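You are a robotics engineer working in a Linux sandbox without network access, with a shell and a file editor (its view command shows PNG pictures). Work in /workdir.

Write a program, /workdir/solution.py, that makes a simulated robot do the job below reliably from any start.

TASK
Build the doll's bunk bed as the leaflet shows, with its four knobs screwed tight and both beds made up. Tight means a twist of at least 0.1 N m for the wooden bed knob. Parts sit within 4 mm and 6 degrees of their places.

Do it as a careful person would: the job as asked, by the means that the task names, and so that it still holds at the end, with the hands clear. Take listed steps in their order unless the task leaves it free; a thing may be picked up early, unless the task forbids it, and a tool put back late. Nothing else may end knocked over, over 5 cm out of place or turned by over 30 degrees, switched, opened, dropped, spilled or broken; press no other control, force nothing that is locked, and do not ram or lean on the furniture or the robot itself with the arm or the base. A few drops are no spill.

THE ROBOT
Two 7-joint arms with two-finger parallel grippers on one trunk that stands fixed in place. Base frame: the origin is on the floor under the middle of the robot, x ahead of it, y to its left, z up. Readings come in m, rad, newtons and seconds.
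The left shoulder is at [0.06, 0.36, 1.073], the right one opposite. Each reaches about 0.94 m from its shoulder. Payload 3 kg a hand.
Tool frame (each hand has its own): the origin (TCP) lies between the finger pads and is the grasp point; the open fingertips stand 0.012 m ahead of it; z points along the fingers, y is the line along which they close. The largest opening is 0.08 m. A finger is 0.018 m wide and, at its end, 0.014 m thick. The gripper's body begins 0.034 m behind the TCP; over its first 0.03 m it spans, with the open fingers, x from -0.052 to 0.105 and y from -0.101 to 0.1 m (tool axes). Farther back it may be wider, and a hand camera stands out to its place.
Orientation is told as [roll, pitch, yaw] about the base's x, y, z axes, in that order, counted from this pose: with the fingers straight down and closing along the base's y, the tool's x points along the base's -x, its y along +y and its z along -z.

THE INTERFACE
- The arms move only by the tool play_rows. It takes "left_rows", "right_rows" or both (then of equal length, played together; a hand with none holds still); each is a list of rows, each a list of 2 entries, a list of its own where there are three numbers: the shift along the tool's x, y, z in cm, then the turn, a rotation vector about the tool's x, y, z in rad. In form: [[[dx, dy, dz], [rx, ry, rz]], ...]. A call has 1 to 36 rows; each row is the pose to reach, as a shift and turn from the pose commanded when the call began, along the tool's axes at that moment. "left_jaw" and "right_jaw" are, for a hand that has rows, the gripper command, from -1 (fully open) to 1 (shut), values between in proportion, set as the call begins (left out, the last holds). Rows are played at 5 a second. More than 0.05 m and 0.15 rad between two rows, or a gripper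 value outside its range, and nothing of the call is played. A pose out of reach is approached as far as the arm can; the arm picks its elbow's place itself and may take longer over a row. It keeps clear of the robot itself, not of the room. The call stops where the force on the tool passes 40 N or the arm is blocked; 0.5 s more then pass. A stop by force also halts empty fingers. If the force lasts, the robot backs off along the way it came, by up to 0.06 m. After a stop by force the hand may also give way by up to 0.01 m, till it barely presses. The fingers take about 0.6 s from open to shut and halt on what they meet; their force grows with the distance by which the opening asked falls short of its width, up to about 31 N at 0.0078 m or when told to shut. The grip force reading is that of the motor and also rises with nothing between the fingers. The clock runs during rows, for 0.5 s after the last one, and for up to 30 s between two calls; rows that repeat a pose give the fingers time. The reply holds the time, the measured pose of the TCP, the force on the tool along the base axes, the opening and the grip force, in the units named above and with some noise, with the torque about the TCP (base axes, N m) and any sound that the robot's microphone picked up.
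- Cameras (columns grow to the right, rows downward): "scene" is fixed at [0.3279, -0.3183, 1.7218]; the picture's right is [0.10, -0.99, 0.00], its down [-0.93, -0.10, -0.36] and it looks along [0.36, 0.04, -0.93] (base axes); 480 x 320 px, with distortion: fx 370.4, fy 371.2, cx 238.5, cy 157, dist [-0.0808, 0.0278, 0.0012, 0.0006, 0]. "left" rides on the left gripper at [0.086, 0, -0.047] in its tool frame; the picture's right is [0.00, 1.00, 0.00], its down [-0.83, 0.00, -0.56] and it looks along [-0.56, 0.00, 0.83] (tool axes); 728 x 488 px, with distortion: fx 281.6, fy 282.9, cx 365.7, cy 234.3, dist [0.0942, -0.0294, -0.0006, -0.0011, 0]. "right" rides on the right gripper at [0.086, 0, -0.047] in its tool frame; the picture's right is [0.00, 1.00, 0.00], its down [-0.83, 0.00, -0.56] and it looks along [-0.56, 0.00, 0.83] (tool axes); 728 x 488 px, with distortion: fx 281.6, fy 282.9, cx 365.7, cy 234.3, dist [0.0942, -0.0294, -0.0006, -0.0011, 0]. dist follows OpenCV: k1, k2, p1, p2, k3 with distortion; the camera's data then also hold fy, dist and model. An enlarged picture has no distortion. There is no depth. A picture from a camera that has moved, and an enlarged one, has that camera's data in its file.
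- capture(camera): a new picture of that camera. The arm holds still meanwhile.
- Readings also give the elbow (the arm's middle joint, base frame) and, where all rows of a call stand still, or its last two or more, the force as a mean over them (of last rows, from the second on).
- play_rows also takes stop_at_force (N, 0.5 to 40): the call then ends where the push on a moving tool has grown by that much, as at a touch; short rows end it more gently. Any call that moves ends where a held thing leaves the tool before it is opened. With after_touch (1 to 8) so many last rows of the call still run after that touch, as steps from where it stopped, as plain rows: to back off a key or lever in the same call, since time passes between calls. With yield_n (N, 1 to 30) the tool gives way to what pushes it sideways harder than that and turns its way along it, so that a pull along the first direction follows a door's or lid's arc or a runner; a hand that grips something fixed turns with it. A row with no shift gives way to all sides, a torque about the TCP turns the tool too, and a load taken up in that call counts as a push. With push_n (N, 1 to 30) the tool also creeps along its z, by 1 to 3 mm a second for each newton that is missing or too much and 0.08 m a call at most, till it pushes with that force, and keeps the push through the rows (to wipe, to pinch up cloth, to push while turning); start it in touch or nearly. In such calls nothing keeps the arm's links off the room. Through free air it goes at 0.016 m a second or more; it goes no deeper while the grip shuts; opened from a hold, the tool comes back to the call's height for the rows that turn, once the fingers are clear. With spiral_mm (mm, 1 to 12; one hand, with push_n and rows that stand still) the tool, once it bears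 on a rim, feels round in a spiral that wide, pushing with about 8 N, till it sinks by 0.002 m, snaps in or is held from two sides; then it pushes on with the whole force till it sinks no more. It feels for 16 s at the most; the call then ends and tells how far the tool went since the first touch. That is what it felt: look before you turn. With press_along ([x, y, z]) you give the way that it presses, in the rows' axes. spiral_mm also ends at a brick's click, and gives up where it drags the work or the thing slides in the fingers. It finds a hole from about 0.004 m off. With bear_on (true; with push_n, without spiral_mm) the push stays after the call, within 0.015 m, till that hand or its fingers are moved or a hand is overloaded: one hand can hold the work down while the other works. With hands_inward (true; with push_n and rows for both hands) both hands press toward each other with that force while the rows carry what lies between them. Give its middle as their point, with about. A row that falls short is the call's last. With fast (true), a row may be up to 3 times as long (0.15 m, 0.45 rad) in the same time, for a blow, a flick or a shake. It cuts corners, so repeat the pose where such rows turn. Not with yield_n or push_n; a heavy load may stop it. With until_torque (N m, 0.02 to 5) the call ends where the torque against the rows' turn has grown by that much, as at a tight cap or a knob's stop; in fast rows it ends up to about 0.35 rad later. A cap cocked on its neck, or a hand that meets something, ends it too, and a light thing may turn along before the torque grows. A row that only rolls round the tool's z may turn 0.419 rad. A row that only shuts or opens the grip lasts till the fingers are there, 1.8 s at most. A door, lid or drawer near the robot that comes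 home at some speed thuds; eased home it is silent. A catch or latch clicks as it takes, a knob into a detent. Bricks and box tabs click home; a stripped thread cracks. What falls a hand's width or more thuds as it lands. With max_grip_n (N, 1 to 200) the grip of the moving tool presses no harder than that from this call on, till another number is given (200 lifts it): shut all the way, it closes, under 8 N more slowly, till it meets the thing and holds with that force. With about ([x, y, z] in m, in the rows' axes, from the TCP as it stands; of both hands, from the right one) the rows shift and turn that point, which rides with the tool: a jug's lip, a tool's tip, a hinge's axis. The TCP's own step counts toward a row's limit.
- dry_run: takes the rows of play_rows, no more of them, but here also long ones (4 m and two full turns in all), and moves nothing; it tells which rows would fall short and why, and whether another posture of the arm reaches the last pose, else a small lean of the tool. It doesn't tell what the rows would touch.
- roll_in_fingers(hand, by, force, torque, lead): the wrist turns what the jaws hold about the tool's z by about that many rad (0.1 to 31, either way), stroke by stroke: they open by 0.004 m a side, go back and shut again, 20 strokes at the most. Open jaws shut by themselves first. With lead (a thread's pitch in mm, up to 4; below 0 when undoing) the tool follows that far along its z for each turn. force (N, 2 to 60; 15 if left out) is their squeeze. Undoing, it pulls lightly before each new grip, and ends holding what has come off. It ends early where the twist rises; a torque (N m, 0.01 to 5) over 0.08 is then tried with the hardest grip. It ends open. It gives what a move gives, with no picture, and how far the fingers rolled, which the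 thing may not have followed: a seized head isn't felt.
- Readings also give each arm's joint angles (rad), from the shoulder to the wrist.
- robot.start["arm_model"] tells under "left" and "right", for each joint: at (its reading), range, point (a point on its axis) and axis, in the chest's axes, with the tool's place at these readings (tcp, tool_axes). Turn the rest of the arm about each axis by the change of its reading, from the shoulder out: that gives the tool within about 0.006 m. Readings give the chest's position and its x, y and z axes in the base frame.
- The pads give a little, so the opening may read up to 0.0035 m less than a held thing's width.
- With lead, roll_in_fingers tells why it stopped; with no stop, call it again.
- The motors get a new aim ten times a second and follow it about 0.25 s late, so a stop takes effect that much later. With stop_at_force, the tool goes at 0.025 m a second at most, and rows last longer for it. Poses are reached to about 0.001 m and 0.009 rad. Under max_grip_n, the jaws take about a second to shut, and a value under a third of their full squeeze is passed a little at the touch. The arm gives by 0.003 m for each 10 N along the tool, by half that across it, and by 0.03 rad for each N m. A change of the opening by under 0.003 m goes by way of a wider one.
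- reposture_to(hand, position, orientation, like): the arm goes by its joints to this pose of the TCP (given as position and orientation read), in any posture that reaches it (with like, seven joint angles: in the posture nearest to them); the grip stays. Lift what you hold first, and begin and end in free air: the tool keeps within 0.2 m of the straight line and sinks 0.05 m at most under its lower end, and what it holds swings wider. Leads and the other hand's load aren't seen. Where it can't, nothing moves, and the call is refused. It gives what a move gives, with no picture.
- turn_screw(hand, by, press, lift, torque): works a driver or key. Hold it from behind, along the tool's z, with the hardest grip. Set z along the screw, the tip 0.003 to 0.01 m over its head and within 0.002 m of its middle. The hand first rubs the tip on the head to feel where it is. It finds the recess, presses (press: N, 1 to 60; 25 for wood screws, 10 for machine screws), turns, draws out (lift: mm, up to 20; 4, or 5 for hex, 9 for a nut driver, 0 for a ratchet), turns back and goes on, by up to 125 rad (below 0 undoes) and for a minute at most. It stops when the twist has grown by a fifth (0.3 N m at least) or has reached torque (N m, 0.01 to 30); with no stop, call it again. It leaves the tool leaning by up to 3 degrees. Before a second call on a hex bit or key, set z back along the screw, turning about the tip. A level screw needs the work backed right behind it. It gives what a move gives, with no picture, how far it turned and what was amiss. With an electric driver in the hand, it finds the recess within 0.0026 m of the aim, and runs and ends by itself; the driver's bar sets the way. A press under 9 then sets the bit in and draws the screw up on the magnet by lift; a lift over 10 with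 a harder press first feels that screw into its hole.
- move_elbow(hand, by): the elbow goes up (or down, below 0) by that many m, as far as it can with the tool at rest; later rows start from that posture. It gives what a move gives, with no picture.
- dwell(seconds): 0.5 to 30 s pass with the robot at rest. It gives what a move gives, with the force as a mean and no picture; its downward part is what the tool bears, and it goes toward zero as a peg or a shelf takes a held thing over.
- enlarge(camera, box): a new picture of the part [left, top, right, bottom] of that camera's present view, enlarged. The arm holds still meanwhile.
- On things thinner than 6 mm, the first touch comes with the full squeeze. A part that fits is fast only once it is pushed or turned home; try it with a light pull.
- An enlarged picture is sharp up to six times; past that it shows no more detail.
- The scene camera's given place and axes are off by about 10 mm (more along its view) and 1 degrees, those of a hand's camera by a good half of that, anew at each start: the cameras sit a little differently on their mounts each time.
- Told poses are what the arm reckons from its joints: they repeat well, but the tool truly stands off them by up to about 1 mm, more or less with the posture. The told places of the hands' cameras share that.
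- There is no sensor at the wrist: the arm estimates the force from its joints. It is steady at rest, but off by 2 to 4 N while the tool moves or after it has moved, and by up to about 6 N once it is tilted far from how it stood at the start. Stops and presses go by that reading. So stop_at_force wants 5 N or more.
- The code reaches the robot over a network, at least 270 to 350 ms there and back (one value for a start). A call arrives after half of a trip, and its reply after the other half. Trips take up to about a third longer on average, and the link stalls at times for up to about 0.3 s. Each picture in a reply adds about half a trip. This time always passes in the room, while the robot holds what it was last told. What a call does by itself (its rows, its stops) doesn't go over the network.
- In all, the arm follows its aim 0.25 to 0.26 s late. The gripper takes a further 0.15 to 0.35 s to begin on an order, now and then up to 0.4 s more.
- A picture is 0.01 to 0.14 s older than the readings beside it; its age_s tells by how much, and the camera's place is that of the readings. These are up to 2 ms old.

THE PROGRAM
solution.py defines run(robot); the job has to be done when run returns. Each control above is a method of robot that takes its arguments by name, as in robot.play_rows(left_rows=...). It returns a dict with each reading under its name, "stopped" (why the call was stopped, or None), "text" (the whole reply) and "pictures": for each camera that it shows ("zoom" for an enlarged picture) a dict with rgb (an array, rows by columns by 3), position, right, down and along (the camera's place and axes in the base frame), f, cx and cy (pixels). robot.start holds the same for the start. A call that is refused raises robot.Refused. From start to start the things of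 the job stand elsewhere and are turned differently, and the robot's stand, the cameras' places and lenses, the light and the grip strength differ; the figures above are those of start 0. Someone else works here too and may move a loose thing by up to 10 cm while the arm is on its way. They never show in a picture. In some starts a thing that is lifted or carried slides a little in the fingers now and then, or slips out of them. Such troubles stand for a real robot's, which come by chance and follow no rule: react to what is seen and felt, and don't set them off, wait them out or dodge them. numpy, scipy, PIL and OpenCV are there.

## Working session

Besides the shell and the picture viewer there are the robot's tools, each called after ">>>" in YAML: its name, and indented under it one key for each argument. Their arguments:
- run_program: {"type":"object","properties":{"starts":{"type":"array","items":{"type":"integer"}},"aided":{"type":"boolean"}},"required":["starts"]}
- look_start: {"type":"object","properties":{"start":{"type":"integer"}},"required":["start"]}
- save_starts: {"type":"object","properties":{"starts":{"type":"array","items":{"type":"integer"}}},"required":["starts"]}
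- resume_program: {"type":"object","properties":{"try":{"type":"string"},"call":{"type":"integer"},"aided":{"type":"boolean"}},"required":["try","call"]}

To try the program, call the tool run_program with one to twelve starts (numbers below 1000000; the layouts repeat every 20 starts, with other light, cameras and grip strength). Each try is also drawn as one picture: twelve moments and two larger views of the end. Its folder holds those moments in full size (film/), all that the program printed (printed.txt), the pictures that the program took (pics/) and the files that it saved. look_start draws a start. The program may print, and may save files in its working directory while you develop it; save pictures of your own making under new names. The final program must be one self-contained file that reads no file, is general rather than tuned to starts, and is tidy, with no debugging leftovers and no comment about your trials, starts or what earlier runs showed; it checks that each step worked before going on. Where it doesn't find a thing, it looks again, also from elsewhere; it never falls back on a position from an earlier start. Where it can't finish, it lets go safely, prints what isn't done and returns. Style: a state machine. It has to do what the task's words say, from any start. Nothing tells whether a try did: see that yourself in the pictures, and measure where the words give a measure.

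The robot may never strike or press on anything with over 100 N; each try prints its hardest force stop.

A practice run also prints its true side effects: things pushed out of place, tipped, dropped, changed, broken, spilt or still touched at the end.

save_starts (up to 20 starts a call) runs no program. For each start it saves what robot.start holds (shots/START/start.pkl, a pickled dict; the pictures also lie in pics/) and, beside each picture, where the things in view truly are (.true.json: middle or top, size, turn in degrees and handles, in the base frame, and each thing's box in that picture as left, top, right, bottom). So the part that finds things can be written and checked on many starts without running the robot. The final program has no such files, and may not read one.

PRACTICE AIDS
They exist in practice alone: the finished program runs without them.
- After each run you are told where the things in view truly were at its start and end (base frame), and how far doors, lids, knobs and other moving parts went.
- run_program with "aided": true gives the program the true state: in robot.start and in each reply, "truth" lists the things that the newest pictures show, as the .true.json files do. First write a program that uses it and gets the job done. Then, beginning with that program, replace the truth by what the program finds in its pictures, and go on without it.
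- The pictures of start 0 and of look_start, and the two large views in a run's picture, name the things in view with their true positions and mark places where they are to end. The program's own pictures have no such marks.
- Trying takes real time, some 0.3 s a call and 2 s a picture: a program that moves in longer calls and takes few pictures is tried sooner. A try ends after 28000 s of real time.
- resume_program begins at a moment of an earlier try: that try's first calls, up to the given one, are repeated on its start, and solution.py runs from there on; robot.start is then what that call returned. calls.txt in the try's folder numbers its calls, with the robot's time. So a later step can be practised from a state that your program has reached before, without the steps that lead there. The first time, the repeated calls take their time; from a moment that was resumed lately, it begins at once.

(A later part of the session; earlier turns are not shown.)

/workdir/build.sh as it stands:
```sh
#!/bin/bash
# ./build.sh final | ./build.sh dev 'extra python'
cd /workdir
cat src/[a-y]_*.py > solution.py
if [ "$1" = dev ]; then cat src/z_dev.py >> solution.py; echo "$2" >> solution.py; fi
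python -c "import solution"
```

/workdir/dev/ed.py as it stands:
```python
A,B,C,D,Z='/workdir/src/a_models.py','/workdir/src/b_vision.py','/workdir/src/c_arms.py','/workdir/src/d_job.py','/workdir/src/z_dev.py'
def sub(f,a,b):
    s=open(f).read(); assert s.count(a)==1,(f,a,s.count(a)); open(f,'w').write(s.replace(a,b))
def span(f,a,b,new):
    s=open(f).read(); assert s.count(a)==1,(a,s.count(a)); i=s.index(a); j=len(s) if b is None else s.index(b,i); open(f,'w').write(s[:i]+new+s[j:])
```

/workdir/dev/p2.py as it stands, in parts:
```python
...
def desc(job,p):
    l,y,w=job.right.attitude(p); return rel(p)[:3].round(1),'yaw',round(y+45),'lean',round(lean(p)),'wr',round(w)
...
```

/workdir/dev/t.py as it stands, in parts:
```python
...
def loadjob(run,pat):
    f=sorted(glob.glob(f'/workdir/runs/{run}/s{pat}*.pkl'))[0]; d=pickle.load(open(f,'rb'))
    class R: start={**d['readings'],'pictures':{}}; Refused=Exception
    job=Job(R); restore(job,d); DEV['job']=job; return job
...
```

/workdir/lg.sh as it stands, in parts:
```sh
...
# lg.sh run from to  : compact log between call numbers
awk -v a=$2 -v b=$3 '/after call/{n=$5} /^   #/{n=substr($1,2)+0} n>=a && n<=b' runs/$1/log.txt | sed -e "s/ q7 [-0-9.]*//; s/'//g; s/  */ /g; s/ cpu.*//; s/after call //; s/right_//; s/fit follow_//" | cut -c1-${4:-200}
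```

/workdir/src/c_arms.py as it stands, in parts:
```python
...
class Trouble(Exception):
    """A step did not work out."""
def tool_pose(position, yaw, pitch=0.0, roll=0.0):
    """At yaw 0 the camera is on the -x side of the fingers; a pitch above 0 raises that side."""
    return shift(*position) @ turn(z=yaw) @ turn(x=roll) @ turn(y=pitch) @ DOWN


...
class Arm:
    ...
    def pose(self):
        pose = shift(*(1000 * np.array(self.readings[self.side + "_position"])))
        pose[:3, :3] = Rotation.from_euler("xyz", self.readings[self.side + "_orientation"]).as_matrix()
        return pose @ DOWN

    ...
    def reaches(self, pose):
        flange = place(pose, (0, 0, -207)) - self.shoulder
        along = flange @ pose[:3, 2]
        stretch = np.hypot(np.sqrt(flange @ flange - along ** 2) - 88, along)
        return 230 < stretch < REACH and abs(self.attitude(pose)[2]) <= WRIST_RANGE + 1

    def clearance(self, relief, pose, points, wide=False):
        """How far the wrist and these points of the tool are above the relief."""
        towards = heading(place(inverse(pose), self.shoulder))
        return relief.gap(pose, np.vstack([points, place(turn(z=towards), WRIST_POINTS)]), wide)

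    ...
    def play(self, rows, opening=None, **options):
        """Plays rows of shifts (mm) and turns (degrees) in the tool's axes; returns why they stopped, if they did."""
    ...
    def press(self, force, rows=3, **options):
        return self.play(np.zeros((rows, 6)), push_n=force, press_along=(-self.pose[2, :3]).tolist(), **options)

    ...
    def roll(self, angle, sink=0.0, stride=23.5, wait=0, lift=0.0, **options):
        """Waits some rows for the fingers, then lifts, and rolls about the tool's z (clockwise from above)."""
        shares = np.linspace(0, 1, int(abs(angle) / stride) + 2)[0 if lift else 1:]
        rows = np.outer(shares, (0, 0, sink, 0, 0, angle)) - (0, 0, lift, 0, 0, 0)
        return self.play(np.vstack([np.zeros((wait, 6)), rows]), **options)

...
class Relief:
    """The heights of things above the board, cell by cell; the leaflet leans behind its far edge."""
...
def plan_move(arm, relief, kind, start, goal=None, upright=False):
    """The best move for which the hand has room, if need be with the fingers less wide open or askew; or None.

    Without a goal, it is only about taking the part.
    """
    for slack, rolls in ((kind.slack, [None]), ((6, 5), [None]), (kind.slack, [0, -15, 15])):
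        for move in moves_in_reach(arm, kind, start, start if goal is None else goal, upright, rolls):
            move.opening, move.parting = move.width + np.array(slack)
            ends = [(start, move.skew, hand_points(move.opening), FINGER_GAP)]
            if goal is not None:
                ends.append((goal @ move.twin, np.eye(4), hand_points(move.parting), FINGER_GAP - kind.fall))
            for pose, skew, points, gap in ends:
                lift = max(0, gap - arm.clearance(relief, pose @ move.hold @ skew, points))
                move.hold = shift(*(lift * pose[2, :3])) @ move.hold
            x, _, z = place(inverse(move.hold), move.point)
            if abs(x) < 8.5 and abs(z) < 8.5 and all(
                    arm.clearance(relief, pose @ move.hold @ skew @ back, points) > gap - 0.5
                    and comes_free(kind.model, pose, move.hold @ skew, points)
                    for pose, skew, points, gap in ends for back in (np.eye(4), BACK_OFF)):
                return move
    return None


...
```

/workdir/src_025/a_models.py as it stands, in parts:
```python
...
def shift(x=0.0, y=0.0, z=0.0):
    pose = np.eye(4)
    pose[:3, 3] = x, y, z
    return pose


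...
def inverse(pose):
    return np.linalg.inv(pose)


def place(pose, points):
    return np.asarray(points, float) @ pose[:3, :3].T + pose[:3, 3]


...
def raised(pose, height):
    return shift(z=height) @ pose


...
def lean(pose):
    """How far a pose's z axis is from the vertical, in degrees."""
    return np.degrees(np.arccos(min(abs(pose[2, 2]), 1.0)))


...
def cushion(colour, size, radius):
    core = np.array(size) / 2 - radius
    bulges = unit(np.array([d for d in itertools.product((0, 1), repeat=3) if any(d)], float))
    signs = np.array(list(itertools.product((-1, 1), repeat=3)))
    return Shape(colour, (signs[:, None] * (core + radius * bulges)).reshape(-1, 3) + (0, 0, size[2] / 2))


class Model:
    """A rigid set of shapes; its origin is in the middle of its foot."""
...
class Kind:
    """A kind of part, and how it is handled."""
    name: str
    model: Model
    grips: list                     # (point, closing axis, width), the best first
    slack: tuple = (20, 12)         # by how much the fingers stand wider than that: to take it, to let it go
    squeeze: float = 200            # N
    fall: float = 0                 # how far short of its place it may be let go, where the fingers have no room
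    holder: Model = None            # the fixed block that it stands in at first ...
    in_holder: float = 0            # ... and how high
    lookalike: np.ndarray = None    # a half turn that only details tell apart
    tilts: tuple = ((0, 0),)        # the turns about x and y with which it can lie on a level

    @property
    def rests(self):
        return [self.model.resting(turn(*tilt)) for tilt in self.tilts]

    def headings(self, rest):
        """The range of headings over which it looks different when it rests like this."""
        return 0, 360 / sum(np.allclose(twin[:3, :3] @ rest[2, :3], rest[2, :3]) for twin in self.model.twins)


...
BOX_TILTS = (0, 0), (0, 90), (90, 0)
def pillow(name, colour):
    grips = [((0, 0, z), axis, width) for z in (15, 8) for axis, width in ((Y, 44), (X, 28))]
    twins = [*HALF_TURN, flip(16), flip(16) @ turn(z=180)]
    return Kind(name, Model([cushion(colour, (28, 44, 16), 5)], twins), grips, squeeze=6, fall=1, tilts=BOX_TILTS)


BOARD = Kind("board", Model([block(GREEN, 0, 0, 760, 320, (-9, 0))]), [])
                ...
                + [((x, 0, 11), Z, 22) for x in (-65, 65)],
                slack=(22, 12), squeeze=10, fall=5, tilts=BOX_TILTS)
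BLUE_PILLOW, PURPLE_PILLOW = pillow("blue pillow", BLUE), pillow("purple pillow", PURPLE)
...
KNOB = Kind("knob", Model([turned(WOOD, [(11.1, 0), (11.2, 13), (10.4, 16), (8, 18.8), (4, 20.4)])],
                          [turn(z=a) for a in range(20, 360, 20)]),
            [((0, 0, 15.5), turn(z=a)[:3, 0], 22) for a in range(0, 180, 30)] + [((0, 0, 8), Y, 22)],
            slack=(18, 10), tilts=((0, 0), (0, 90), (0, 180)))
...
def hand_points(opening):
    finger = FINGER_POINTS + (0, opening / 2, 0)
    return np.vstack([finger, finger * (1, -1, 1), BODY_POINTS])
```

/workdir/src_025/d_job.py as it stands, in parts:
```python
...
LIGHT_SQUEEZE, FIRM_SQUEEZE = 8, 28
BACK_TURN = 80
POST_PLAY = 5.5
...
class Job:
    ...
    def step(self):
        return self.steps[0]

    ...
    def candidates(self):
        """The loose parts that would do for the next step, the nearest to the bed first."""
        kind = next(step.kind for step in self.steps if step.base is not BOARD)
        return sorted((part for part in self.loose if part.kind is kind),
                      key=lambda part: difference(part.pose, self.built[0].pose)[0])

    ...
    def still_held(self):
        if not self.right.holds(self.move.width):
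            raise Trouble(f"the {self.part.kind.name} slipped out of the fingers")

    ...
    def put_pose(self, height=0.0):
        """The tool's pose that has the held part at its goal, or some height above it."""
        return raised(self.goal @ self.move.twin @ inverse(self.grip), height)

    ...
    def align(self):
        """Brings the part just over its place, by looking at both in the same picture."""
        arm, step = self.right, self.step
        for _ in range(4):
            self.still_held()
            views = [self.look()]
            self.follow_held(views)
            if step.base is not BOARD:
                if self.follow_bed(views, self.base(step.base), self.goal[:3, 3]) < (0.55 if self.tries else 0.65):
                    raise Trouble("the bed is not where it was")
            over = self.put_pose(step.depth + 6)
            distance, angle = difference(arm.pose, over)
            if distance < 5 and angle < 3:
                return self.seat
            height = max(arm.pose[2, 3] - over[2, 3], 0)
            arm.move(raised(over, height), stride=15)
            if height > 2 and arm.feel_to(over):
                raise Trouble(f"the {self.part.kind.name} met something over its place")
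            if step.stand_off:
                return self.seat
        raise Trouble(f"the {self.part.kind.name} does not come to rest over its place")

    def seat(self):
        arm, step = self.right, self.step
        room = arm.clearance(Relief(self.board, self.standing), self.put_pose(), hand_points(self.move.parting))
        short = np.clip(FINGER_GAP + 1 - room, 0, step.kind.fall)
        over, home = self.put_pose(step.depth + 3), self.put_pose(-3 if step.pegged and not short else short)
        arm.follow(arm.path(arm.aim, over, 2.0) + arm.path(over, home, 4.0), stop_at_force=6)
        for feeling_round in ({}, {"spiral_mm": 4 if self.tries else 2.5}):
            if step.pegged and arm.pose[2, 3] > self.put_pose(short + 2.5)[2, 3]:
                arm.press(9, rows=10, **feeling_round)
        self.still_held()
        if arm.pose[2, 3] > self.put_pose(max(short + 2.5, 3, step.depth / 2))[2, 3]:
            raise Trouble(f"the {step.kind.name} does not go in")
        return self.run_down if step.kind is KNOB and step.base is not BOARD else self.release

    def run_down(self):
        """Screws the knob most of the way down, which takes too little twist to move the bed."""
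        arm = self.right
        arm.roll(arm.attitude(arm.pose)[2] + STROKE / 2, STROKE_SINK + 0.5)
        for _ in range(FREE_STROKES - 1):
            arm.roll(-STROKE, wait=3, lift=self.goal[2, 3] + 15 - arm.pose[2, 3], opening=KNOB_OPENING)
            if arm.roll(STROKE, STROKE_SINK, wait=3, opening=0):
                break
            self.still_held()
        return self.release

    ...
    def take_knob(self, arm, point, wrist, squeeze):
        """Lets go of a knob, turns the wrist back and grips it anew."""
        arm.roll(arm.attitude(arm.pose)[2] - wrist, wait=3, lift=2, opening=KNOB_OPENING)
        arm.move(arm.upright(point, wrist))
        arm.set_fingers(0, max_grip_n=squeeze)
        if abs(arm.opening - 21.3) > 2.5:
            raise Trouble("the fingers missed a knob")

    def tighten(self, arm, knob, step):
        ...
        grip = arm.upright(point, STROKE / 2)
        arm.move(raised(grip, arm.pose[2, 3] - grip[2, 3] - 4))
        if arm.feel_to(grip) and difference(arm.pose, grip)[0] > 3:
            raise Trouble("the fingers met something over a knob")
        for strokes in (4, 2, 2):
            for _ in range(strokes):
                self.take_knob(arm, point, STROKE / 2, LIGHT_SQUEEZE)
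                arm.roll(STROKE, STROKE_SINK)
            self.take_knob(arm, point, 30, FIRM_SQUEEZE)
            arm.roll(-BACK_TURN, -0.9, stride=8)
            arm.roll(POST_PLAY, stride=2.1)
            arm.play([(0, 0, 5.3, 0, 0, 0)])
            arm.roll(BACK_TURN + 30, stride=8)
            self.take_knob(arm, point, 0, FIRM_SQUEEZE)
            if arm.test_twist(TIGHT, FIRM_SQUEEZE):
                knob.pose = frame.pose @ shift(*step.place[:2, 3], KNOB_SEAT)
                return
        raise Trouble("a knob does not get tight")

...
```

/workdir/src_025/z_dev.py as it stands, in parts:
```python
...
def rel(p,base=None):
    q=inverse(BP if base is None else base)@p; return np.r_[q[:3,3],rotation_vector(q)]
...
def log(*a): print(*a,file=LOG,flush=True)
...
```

View /workdir/pics/m1.png

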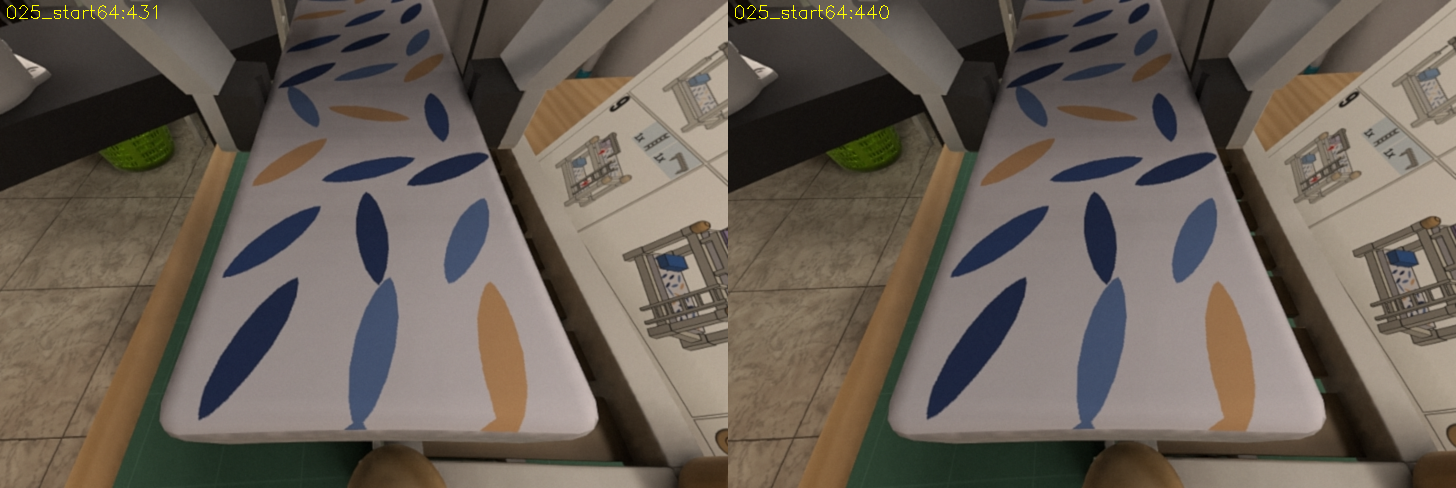

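```bash
cd /workdir; cat > /tmp/e1.py <<'E'
exec(open('/workdir/dev/ed.py').read())
sub(D,"< (0.55 if self.tries else 0.65):","< 0.65 - 0.1 * self.tries:")
span(D,"        for feeling_round in ({}","    def run_down(self):",'''        screwed = step.kind is KNOB and step.base is not BOARD      # feeling round would only drag its post along
        for feeling_round in [{}] if screwed else [{}, {"spiral_mm": 4 if self.tries else 2.5}]:
            if step.pegged and arm.pose[2, 3] > self.put_pose(short + 2.4)[2, 3]:
                arm.press(9, rows=10, **feeling_round)
        self.still_held()
        if arm.pose[2, 3] > self.put_pose(max(short + 2.6, step.depth / 2))[2, 3]:
            raise Trouble(f"the {step.kind.name} does not go in")
        return self.run_down if screwed else self.release

''')
sub(D,"BACK_TURN = 80","BACK_TURN = 140")
sub(D,"self.take_knob(arm, point, 30, FIRM_SQUEEZE)","self.take_knob(arm, point, -20, FIRM_SQUEEZE)")
sub(D,"arm.roll(-BACK_TURN, -0.9, stride=8)","arm.roll(-BACK_TURN, -1.2, stride=8)")
sub(D,"arm.play([(0, 0, 5.3, 0, 0, 0)])","arm.play([(0, 0, 5.5, 0, 0, 0)])")
sub(A,"    fall: float = 0 ","    play: float = 8.5               # how far from the middle of the pads the point of a grip may lie\n    fall: float = 0 ")
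sub(A,"for z in (15, 8) for axis","for z in (15, 1, 8) for axis")
sub(A,"""    return Kind(name, Model([cushion(colour, (28, 44, 16), 5)], twins), grips, squeeze=6, fall=1, tilts=BOX_TILTS)""",
"""    return Kind(name, Model([cushion(colour, (28, 44, 16), 5)], twins), grips,
                squeeze=6, play=5, fall=1, tilts=BOX_TILTS)""")
sub(A,"squeeze=10, fall=5","squeeze=10, play=5, fall=5")
sub(C,"if abs(x) < 8.5 and abs(z) < 8.5 and all(","if max(abs(x), abs(z)) < kind.play and all(")
E
python /tmp/e1.py; cat dev/p3.py; cat dev/p4.py | head -40
```

```text
exec(open('/workdir/dev/p2.py').read())
def why(job,part,n=12,upright=False,slack=(6,5),goal=None):
    arm=job.right; kind=part.kind; start=part.pose; goal=job.goal if goal is None else goal
    relief=Relief(job.board,[t for t in job.standing if t is not part])
    for i,move in enumerate(moves_in_reach(arm,kind,start,goal,upright,[None])):
        if i>=n: break
        ends=((start,hand_points(move.width+slack[0]),FINGER_GAP),(goal@move.twin,hand_points(move.width+slack[1]),FINGER_GAP-kind.fall))
        lifts=[]
        for pose,points,gap in ends:
            lift=max(0,gap-arm.clearance(relief,pose@move.hold,points)); move.hold=shift(*(lift*pose[2,:3]))@move.hold; lifts.append(lift)
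        cl=np.array([[arm.clearance(relief,pose@move.hold@b,points) for b in (np.eye(4),BACK_OFF)] for pose,points,gap in ends]).ravel()
        print(move.point,*desc(job,start@move.hold)[1:],'->',*desc(job,goal@move.twin@move.hold)[1:],'lift',np.round(lifts,1),'xz',place(inverse(move.hold),move.point)[::2].round(1),cl.round(0),[int(comes_free(kind.model,pose,move.hold,points)) for pose,points,gap in ends])
def setup(n,pose):
    job=fresh(n); k=job.step.kind
    p=next(t for t in job.loose if t.kind is k); job.loose=[t for t in job.loose if t.kind is not k]+[p]; p.pose=pose; p.holder=None
    return job,p
def lie(k,rest,u,v,a): return BP@shift(u,v)@turn(z=a)@rest
exec(open('/workdir/dev/p3.py').read())
which=sys.argv[1]; rng=np.random.default_rng(int(sys.argv[2]))
def toppled(n,near,off,rest=0):
    job=fresh(n); k=job.step.kind; p=job.candidates()[0]; job.loose.remove(p)
    relief=Relief(job.board,job.standing)
    while True:
        a=rng.uniform(0,360) if k is POST else rng.choice([0,180])+rng.normal(0,20); r=k.rests[rest]
        pose=shift(*p.pose[:2,3],729)@turn(z=a-45)@r
        pose=shift(*(pose[:3,2]*(1,1,0)*rng.uniform(*off)+rng.normal(0,5,3)*(1,1,0)))@pose
        pose=relief.settle(k.model,pose)
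        if place(pose,k.model.middle)[2]<729+30: break
    p.pose=pose; p.holder=None; job.loose=[t for t in job.loose if t.kind is not k or t.holder]+[p]
    if k is POST: job.candidates=lambda:[p]
    print(n,rel(shift(*place(pose,k.model.middle)))[:3].round(),round(heading((inverse(BP)@pose)[:3,2])),'tilt',round(90-lean(pose)),end=' '); print(go(job),flush=True)
if which=='post':
    for i in range(20): toppled(2+i%4,0,(35,85))
if which=='rail':
    for i in range(8): toppled(14,0,(10,40))
if which=='ladder':
    for i in range(4): toppled(13,0,(50,90),1)
```

```bash
cd /workdir; grep -c "no way" runs/02[235]_*/log.txt | grep -v ":0"; cat > dev/nw.py <<'E'
exec(open('/workdir/dev/t.py').read())
CASES=[]
for f in sorted(glob.glob('/workdir/runs/02[0235]_*/log.txt')):
    L=open(f).read().split('\n'); seen=set()
    for i,l in enumerate(L):
        if 'TROUBLE there is no way' in l:
            j=i
            while not L[j].startswith('== clear_way') and not L[j].startswith('== choose'): j-=1
            n=int(L[j].split()[4]); key=L[j].split('step ')[1].split(' cpu')[0]
            if key not in seen: seen.add(key); CASES.append((f.split('/')[-2],'%03d_%s'%(n,L[j].split()[1]),key))
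if __name__=='__main__':
  for run,pat,key in CASES:
    try: job=loadjob(run,pat)
    except Exception as e: print(run,pat,'ERR',e); continue
    job.steps=[s for s in job.steps if s.base is not BOARD]
    for p in job.candidates():
        c=place(inverse(job.built[0].pose)@p.pose,p.model.corners)
        print(run,pat,key,'bed frame box',c.min(0).round(),c.max(0).round(),'z axis',(inverse(job.built[0].pose)@p.pose)[:3,2].round(1))
E
python dev/nw.py
```

```text
runs/022_start19/log.txt:2
runs/022_start8/log.txt:1
runs/023_start53/log.txt:3
runs/023_start56/log.txt:4
runs/023_start59/log.txt:2
runs/023_start61/log.txt:3
runs/025_start70/log.txt:9
020_start41 115_choose upper frame/9 bed frame box [163.  21.  -0.] [357. 114.  16.] z axis [0. 0. 1.]
022_start19 107_clear_way guard rail/10 bed frame box [-122.  -64.   -1.] [-36. -56.  37.] z axis [ 0. -0.  1.]
022_start8 133_clear_way post/13 bed frame box [-428.   19.    2.] [-413.   34.  116.] z axis [0. 0. 1.]
022_start8 133_clear_way post/13 bed frame box [-488.   20.    2.] [-473.   34.  116.] z axis [0. 0. 1.]
022_start8 133_clear_way post/13 bed frame box [-548.   21.    2.] [-534.   35.  116.] z axis [0. 0. 1.]
022_start8 133_clear_way post/13 bed frame box [-608.   21.    2.] [-594.   35.  116.] z axis [0. 0. 1.]
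023_start53 386_clear_way knob/5 bed frame box [-145.  -20.   -0.] [-118.    7.   22.] z axis [ 0.8 -0.6  0. ]
023_start56 465_clear_way mattress/4 bed frame box [ -86. -110.   -0.] [ 72. -52.  22.] z axis [-0. -0. -1.]
023_start56 584_clear_way purple pillow/3 bed frame box [-70. -21. 119.] [-41.  23. 137.] z axis [-0. -0. -1.]
023_start59 137_clear_way blue pillow/14 bed frame box [-74. -22.  21.] [-45.  22.  39.] z axis [ 0.1  0.  -1. ]
023_start61 114_clear_way post/10 bed frame box [-99.  66.  -0.] [15. 82. 14.] z axis [ 1. -0.  0.]
025_start70 265_clear_way knob/5 bed frame box [-121.  -70.   -0.] [-94. -44.  22.] z axis [0.5 0.9 0. ]
```

```bash
cd /workdir; for r in 019_start27 019_start35 020_start42 020_start43 020_start46 020_start48 025_start67; do echo "--- $r"; grep -B5 -E "^TROUBLE.*(slipped|left the tool)" runs/$r/log.txt | grep -E "^(==|   #|TROUBLE)" | sed -e "s/ q7 [-0-9.]*//; s/'//g; s/  */ /g" | cut -c1-150; done; grep -l -E "slipped|left the tool" runs/0{0,1}*/log.txt runs/024*/log.txt 2>/dev/null
```

```text
--- 019_start27
 #49 t=107.8 r 1 {} [-159.5 115.1 131.3] wr -32 w 33.5 g 0.1 F [1.1, -0.8, 0.6] Tz 0.26 
 #50 t=111.0 r 12 {stop_at_force: 8} [-160. 114.6 85.3] wr -32 w 33.5 g 0.1 F [1.1, -0.8, 2.3] Tz 0.05 
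 #51 t=112.4 r 1 {max_grip_n: 200, right_jaw: 1.0} [-159.9 114.6 85.4] wr -32 w 13.4 g 40.2 F [1.4, -0.5, 1.6] Tz 0.07 
 #52 t=114.0 r 4 {} [-160.2 114.5 114.9] wr -32 w 5.9 g 0.1 F [2.1, -1.1, -1.3] Tz 0.23 
== carry after call 52 step post/13 cpu 26
TROUBLE the post slipped out of the fingers
--- 019_start35
 #21 t=59.1 r 8 {stop_at_force: 8} [227.3 -15.9 22.8] wr 92 w 80.0 g 0.0 F [0.3, -1.2, 0.9] Tz 0.24 
 #22 t=62.1 r 1 {max_grip_n: 10, right_jaw: 1.0} [227.5 -16.3 22.7] wr 92 w 55.8 g 9.3 F [0.3, -1.1, 0.8] Tz 0.19 
 #23 t=63.7 r 4 {} [227. -16.4 52.6] wr 92 w 55.8 g 9.3 F [0.4, -1.6, 0.6] Tz 0.04 
== carry after call 23 step mattress/15 cpu 24
 #24 t=66.6 r 10 {} [ 2.5 -16.6 78.2] wr 78 w 41.5 g 0.1 F [-0.4, -1.5, 0.2] Tz 0.04 stopped in row 10 (right hand): the held thing left the tool; the
TROUBLE the right hand did not arrive: stopped in row 10 (right hand): the held thing left the tool; the commanded pose is now the measured one
== recover after call 24 step mattress/15 cpu 24
TROUBLE the mattress slipped out of the fingers
--- 020_start42
 #109 t=218.7 r 1 {} [237. 61.6 45.2] wr 89 w 25.8 g 0.0 F [-1.4, -0.4, -0.6] Tz 0.03 [stops so far: 1, the hardest at 40 N]
 #110 t=221.2 r 8 {stop_at_force: 8} [236.8 61.4 18.1] wr 89 w 25.5 g 0.0 F [-1.4, 0.3, 4.6] Tz -0.05 [stops so far: 1, the hardest at 40 N]
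 #111 t=222.9 r 1 {max_grip_n: 200, right_jaw: 1.0} [237.3 60.7 18.3] wr 89 w 9.5 g 19.8 F [1.2, -0.3, 4.2] Tz -0.1 [stops so far: 1, the hardest at 4
 #112 t=224.6 r 4 {} [237.2 60.3 46.9] wr 89 w 0.0 g 15.8 F [-0.4, -0.3, 0.3] Tz -0.03 [stops so far: 1, the hardest at 40 N]
== carry after call 112 step upper frame/9 cpu 29
TROUBLE the upper frame slipped out of the fingers
== recover after call 112 step upper frame/9 cpu 29
 #113 t=225.7 r 1 {} [236.9 60.5 46.8] wr 89 w 0.0 g 15.7 F [0.0, -0.1, 0.1] Tz -0.04 stopped in row 1 (right hand): the held thing left the tool; the
TROUBLE the right hand did not arrive: stopped in row 1 (right hand): the held thing left the tool; the commanded pose is now the measured one
--- 020_start43
== grasp after call 391 step purple pillow/3 cpu 63
 #392 t=993.3 r 1 {} [ 354.5 -111.2 27. ] wr 14 w 47.8 g 0.1 F [-1.7, 1.0, 1.0] Tz -0.1 
 #393 t=994.9 r 4 {stop_at_force: 8} [ 353.3 -109.5 14. ] wr 14 w 47.8 g 0.1 F [-1.3, 0.3, 0.4] Tz -0.07 
 #394 t=997.7 r 1 {max_grip_n: 6, right_jaw: 1.0} [ 353.2 -109.4 14.1] wr 14 w 27.8 g 7.9 F [-2.3, 0.3, 0.7] Tz 0.03 
 #395 t=1000.2 r 4 {} [ 353.5 -109.2 43.6] wr 14 w 15.7 g 0.0 F [-2.3, 0.2, -0.4] Tz -0.13 stopped in row 4 (right hand): the held thing left the tool
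TROUBLE the right hand did not arrive: stopped in row 4 (right hand): the held thing left the tool; the commanded pose is now the measured one
--- 020_start46
== grasp after call 370 step mattress/4 cpu 53
 #371 t=976.7 r 1 {} [ 226.6 -109.3 49.6] wr 99 w 78.0 g 0.1 F [-0.2, 0.8, 0.8] Tz 0.03 
 #372 t=979.2 r 8 {stop_at_force: 8} [ 225.8 -109.5 19.7] wr 98 w 78.0 g 0.0 F [-0.6, 1.6, 1.4] Tz -0.03 
 #373 t=982.2 r 1 {max_grip_n: 10, right_jaw: 1.0} [ 225.9 -109.5 19.7] wr 98 w 55.7 g 8.5 F [-1.3, 1.0, 0.1] Tz -0.11 
 #374 t=984.8 r 4 {} [ 225.8 -109.1 49.5] wr 98 w 37.9 g 0.1 F [-1.1, 2.1, -2.5] Tz -0.09 stopped in row 4 (right hand): the held thing left the tool;
TROUBLE the right hand did not arrive: stopped in row 4 (right hand): the held thing left the tool; the commanded pose is now the measured one
--- 020_start48
 #35 t=82.2 r 1 {} [352.1 -14. 46.9] wr 99 w 63.7 g 0.1 F [1.6, -0.5, 1.2] Tz 0.06 
 #36 t=84.7 r 8 {stop_at_force: 8} [352.9 -15.5 15.9] wr 99 w 63.7 g 0.1 F [1.8, -0.7, -0.5] Tz 0.05 
 #37 t=88.1 r 1 {max_grip_n: 6, right_jaw: 1.0} [353.1 -15.6 15.9] wr 99 w 43.9 g 5.7 F [1.9, -0.4, -0.2] Tz 0.04 
 #38 t=89.7 r 4 {} [353.1 -15.6 46.4] wr 99 w 43.9 g 0.1 F [1.7, -0.5, -0.6] Tz 0.15 
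== carry after call 38 step blue pillow/14 cpu 24
TROUBLE the blue pillow slipped out of the fingers
--- 025_start67
 #112 t=241.4 r 7 {stop_at_force: 8.0} [236.3 59.7 18.7] wr 89 w 26.3 g 0.1 F [0.6, -0.1, 1.6] Tz 0.3 
 #113 t=242.9 r 1 {max_grip_n: 200, right_jaw: 1.0} [236.5 59.7 18.9] wr 89 w 9.4 g 35.7 F [0.2, 0.4, 1.1] Tz 0.18 
 #114 t=244.3 r 3 {} [236.7 59.7 48.7] wr 89 w 9.4 g 35.9 F [0.1, 1.6, -0.2] Tz -0.01 
== carry after call 114 step upper frame/9 cpu 39
 #115 t=246.7 r 14 {} [208.8 56.6 171.6] wr 88 w 0.0 g 26.1 F [0.2, 0.6, -1.0] Tz -0.07 stopped in row 8 (right hand): the held thing left the tool; t
TROUBLE the right hand did not arrive: stopped in row 8 (right hand): the held thing left the tool; the commanded pose is now the measured one
runs/016_start3/log.txt
runs/019_start27/log.txt
runs/019_start33/log.txt
runs/019_start35/log.txt
```

```bash
cd /workdir; cat dev/p2.py; cat > dev/nw2.py <<'E'
exec(open('/workdir/dev/p3.py').read())
if len(sys.argv)>1: KNOB.grips.append(((0,0,10),Z,20.4))
for run,pat in (('023_start53','386_clear'),('025_start70','265_clear')):
    job=loadjob(run,pat); job.steps=[s for s in job.steps if s.base is not BOARD]
    p=job.candidates()[0]; relief=Relief(job.board,[t for t in job.standing if t is not p]); t0=time.time()
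    m=plan_move(job.right,relief,KNOB,p.pose)
    print(run,None if m is None else (m.point,m.width,desc(job,p.pose@m.hold)),time.time()-t0)
E
python dev/nw2.py; python dev/nw2.py ax
```

```text
exec(open('/workdir/dev/t.py').read())
class R: start=ST0
def T(k,u,v,z=0): return Thing(k.model,BP@shift(u,v,z),k)
def fresh(n):
    job=Job(R); job.board=Thing(BOARD.model,BP,BOARD)
    job.built=[T(LOWER_FRAME,0,30)]
    job.loose=[T(UPPER_FRAME,260,95),T(MATTRESS,225,-15),T(MATTRESS,225,-110),T(BLUE_PILLOW,352,-15),T(PURPLE_PILLOW,352,-110),T(GUARD_RAIL,-175,-80,2),T(LADDER,-310,-85)]+[T(POST,u,115,2) for u in(-160,-220,-280,-340)]+[T(KNOB,u,45) for u in(-160,-220,-280,-340)]
    for t in job.loose:
        if t.kind.holder: t.holder=Thing(t.kind.holder,raised(t.pose,-t.kind.in_holder)); job.holders.append(t.holder)
    for _ in range(n):
        p=next(t for t in job.loose if t.kind is job.step.kind); p.pose=job.goal; job.loose.remove(p); job.built.append(p); job.steps.pop(0)
    return job
def desc(job,p):
    l,y,w=job.right.attitude(p); return rel(p)[:3].round(1),'yaw',round(y+45),'lean',round(lean(p)),'wr',round(w)
def plan(job):
    s=job.choose()
    if s==job.clear_way: s=s()
def settle(job):
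    p=job.goal@job.move.twin
    if job.step.base is BOARD:
        k=job.part.kind; c=place(p,k.model.middle)
        for rest in k.rests:
            for tw in k.model.twins:
                up=(rest@tw)[2,:3]
                if 0.85<up@p[2,:3]<0.999:
                    ax=np.cross(p[:3,:3]@up,Z); q=turn(*(unit(ax)*np.degrees(np.arcsin(np.linalg.norm(ax)))))@shift(*-p[:3,3])@p
                    if k is not KNOB or abs(up[1])<0.01: return shift(*c[:2],729)@k.model.resting(q)
    return p
def go(job):
    out=[]; t=time.time()
    for _ in range(4):
        try: plan(job)
        except Trouble as e: out.append('FAIL'); break
        out.append('%s%d>%d'%(('a' if job.part.kind is job.steps[1].kind else job.part.kind.name) if job.step.base is BOARD else '',lean(job.part.pose@job.move.hold@job.move.skew),lean(job.goal@job.move.twin@job.move.hold)))
        job.part.pose=settle(job)
        if job.step.base is not BOARD: break
    return ' '.join(out)+' (%.0fs)'%(time.time()-t)
def trial(n,pose):
    job=fresh(n); k=job.step.kind
    p=next(t for t in job.loose if t.kind is k); job.loose=[t for t in job.loose if t.kind is not k]+[p]; p.pose=pose; p.holder=None
    return go(job)
023_start53 None 5.849799156188965
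025_start70 None 9.342281103134155
023_start53 None 8.57160210609436
025_start70 None 10.981683731079102
```

```bash
cd /workdir; cat > dev/nw3.py <<'E'
exec(open('/workdir/dev/p3.py').read())
for run,pat in (('023_start53','386_clear'),('025_start70','265_clear'),('023_start56','465_clear'),('023_start61','114_clear')):
    job=loadjob(run,pat); job.steps=[s for s in job.steps if s.base is not BOARD]; arm=job.right
    p=job.candidates()[0]; relief=Relief(job.board,[t for t in job.standing if t is not p]); t0=time.time()
    pts=place(p.pose,p.model.points); mid=place(p.pose,p.model.middle); top=np.r_[mid[:2],pts[:,2].max()]
    print(run,p.kind.name,rel(shift(*mid))[:3])
    for mode in ('rake','grab'):
        if mode=='grab' and p.kind is not KNOB: continue
        hp=hand_points(0 if mode=='rake' else 32); ok=[]
        for yaw,pitch,roll in itertools.product(range(0,360,15),range(-60,61,10),(0,-15,15,-30,30,-45,45) if mode=='rake' else (0,-15,15)):
            pose=tool_pose((0,0,0),yaw,pitch,roll)
            if lean(pose)>65: continue
            if mode=='rake':
                tip=place(pose,hp); low=tip[tip[:,2]<tip[:,2].min()+0.3].mean(0); pose=shift(*(top-low))@pose
            else:
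                pose=shift(*mid)@pose; lift=max(0,1.5-(place(pose,hp)[:,2].min()-job.board.pose[2,3])); 
                if lift>8.5: continue
                pose=raised(pose,lift)
            if arm.reaches(pose) and arm.reaches(raised(pose,70)):
                c=arm.clearance(relief,pose,hp)
                if c>1: ok.append((round(c),yaw+45,pitch,roll))
        print('  ',mode,len(ok),sorted(ok,key=lambda o:abs(o[2])+abs(o[3]))[:8])
E
python dev/nw3.py
```

```text
023_start53 knob [-126.73   27.4    11.03]
   rake 8 [(22, 75, 50, 15), (22, 90, 50, 15), (22, 105, 50, 15), (5, 285, 50, -15), (8, 240, -40, 30), (13, 75, 60, 15), (13, 90, 60, 15), (22, 105, 60, 15)]
   grab 0 []
025_start70 knob [-105.27  -16.29   10.59]
   rake 0 []
   grab 0 []
023_start56 mattress [-18.72 -48.63   8.83]
   rake 25 [(22, 90, -20, 0), (22, 240, -30, 0), (22, 90, -20, -15), (21, 90, -20, 15), (22, 240, -30, -15), (10, 240, 50, 0), (22, 165, 50, 15), (22, 180, 50, 15)]
023_start61 post [-42.2  102.24   6.31]
   rake 9 [(5, 75, 10, 0), (3, 75, 20, 0), (9, 75, 20, 15), (7, 225, -20, 45), (1, 315, -40, -30), (1, 330, -40, -30), (10, 60, 30, -45), (11, 240, -30, 45)]
```

```bash
cd /workdir; ./build.sh dev 'STOP=lambda job,name: job.right.readings["t"]>2200'; python dev/mock.py | tail -22 | cut -c1-110; cp -r src src_026
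```

```text
   #244 t=547.4 r 1 {} [ 86.97  -7.62 147.25] wr 136 q7 1.548 w 32.0 g 0 F [0.2, 1.2, -0.3] Tz -0.03   
   #245 t=547.4 r 1 {'max_grip_n': 8, 'right_jaw': 1.0} [ 86.97  -7.62 147.25] wr 136 q7 1.548 w 21.3 g 20.0 F
   #246 t=547.4 r 12 {} [ 86.97  -7.62 146.49] wr -136 q7 1.548 w 21.3 g 20.0 F [0.2, 1.2, -0.3] Tz -0.03   
   #247 t=547.4 r 9 {'right_jaw': 0.2} [ 86.97  -7.62 148.49] wr -20 q7 1.548 w 32.0 g 0 F [0.2, 1.2, -0.3] Tz
   #248 t=547.4 r 1 {} [ 86.97  -7.62 147.25] wr -20 q7 1.548 w 32.0 g 0 F [0.2, 1.2, -0.3] Tz -0.03   
   #249 t=547.4 r 1 {'max_grip_n': 28, 'right_jaw': 1.0} [ 86.97  -7.62 147.25] wr -20 q7 1.548 w 21.3 g 20.0 
   #250 t=547.4 r 18 {} [ 86.97  -7.62 148.45] wr 120 q7 1.548 w 21.3 g 20.0 F [0.2, 1.2, -0.3] Tz -0.03   
   #251 t=547.4 r 3 {} [ 86.97  -7.62 148.45] wr 114 q7 1.548 w 21.3 g 20.0 F [0.2, 1.2, -0.3] Tz -0.03   
   #252 t=547.4 r 1 {} [ 86.97  -7.62 142.95] wr 114 q7 1.548 w 21.3 g 20.0 F [0.2, 1.2, -0.3] Tz -0.03   
   #253 t=547.4 r 22 {} [ 86.97  -7.62 142.95] wr -56 q7 1.548 w 21.3 g 20.0 F [0.2, 1.2, -0.3] Tz -0.03   
   #254 t=547.4 r 7 {'right_jaw': 0.2} [ 86.97  -7.62 144.95] wr 0 q7 1.548 w 32.0 g 0 F [0.2, 1.2, -0.3] Tz -
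   #255 t=547.4 r 1 {} [ 86.97  -7.62 147.25] wr 0 q7 1.548 w 32.0 g 0 F [0.2, 1.2, -0.3] Tz -0.03   
   #256 t=547.4 r 1 {'max_grip_n': 28, 'right_jaw': 1.0} [ 86.97  -7.62 147.25] wr 0 q7 1.548 w 21.3 g 20.0 F 
   #257 t=547.4 r roll_in_fingers {'hand': 'right', 'by': 1.0, 'force': 28, 'torque': 0.13} [ 86.97  -7.62 147
   #258 t=547.4 r 22 {'right_jaw': 0.05} [ 91.91  68.22 174.98] wr 136 q7 1.548 w 38.0 g 0 F [0.2, 1.2, -0.3] 
   #259 t=547.4 r 1 {} [ 91.91  68.22 170.98] wr 136 q7 1.548 w 38.0 g 0 F [0.2, 1.2, -0.3] Tz -0.03   
   #260 t=547.4 r 6 {'stop_at_force': 8.0} [ 91.91  68.22 147.25] wr 136 q7 1.548 w 38.0 g 0 F [0.2, 1.2, -0.3
   #261 t=547.4 r 5 {'right_jaw': 0.2} [ 91.91  68.22 149.25] wr 136 q7 1.548 w 32.0 g 0 F [0.2, 1.2, -0.3] Tz
   #262 t=547.4 r 1 {} [ 91.91  68.22 147.25] wr 136 q7 1.548 w 32.0 g 0 F [0.2, 1.2, -0.3] Tz -0.03   
   #263 t=547.4 r 1 {'max_grip_n': 8, 'right_jaw': 1.0} [ 91.91  68.22 147.25] wr 136 q7 1.548 w 21.3 g 20.0 F
   #264 t=547.4 r 12 {} [ 91.91  68.22 146.49] wr -136 q7 1.548 w 21.3 g 20.0 F [0.2, 1.2, -0.3] Tz -0.03   
```

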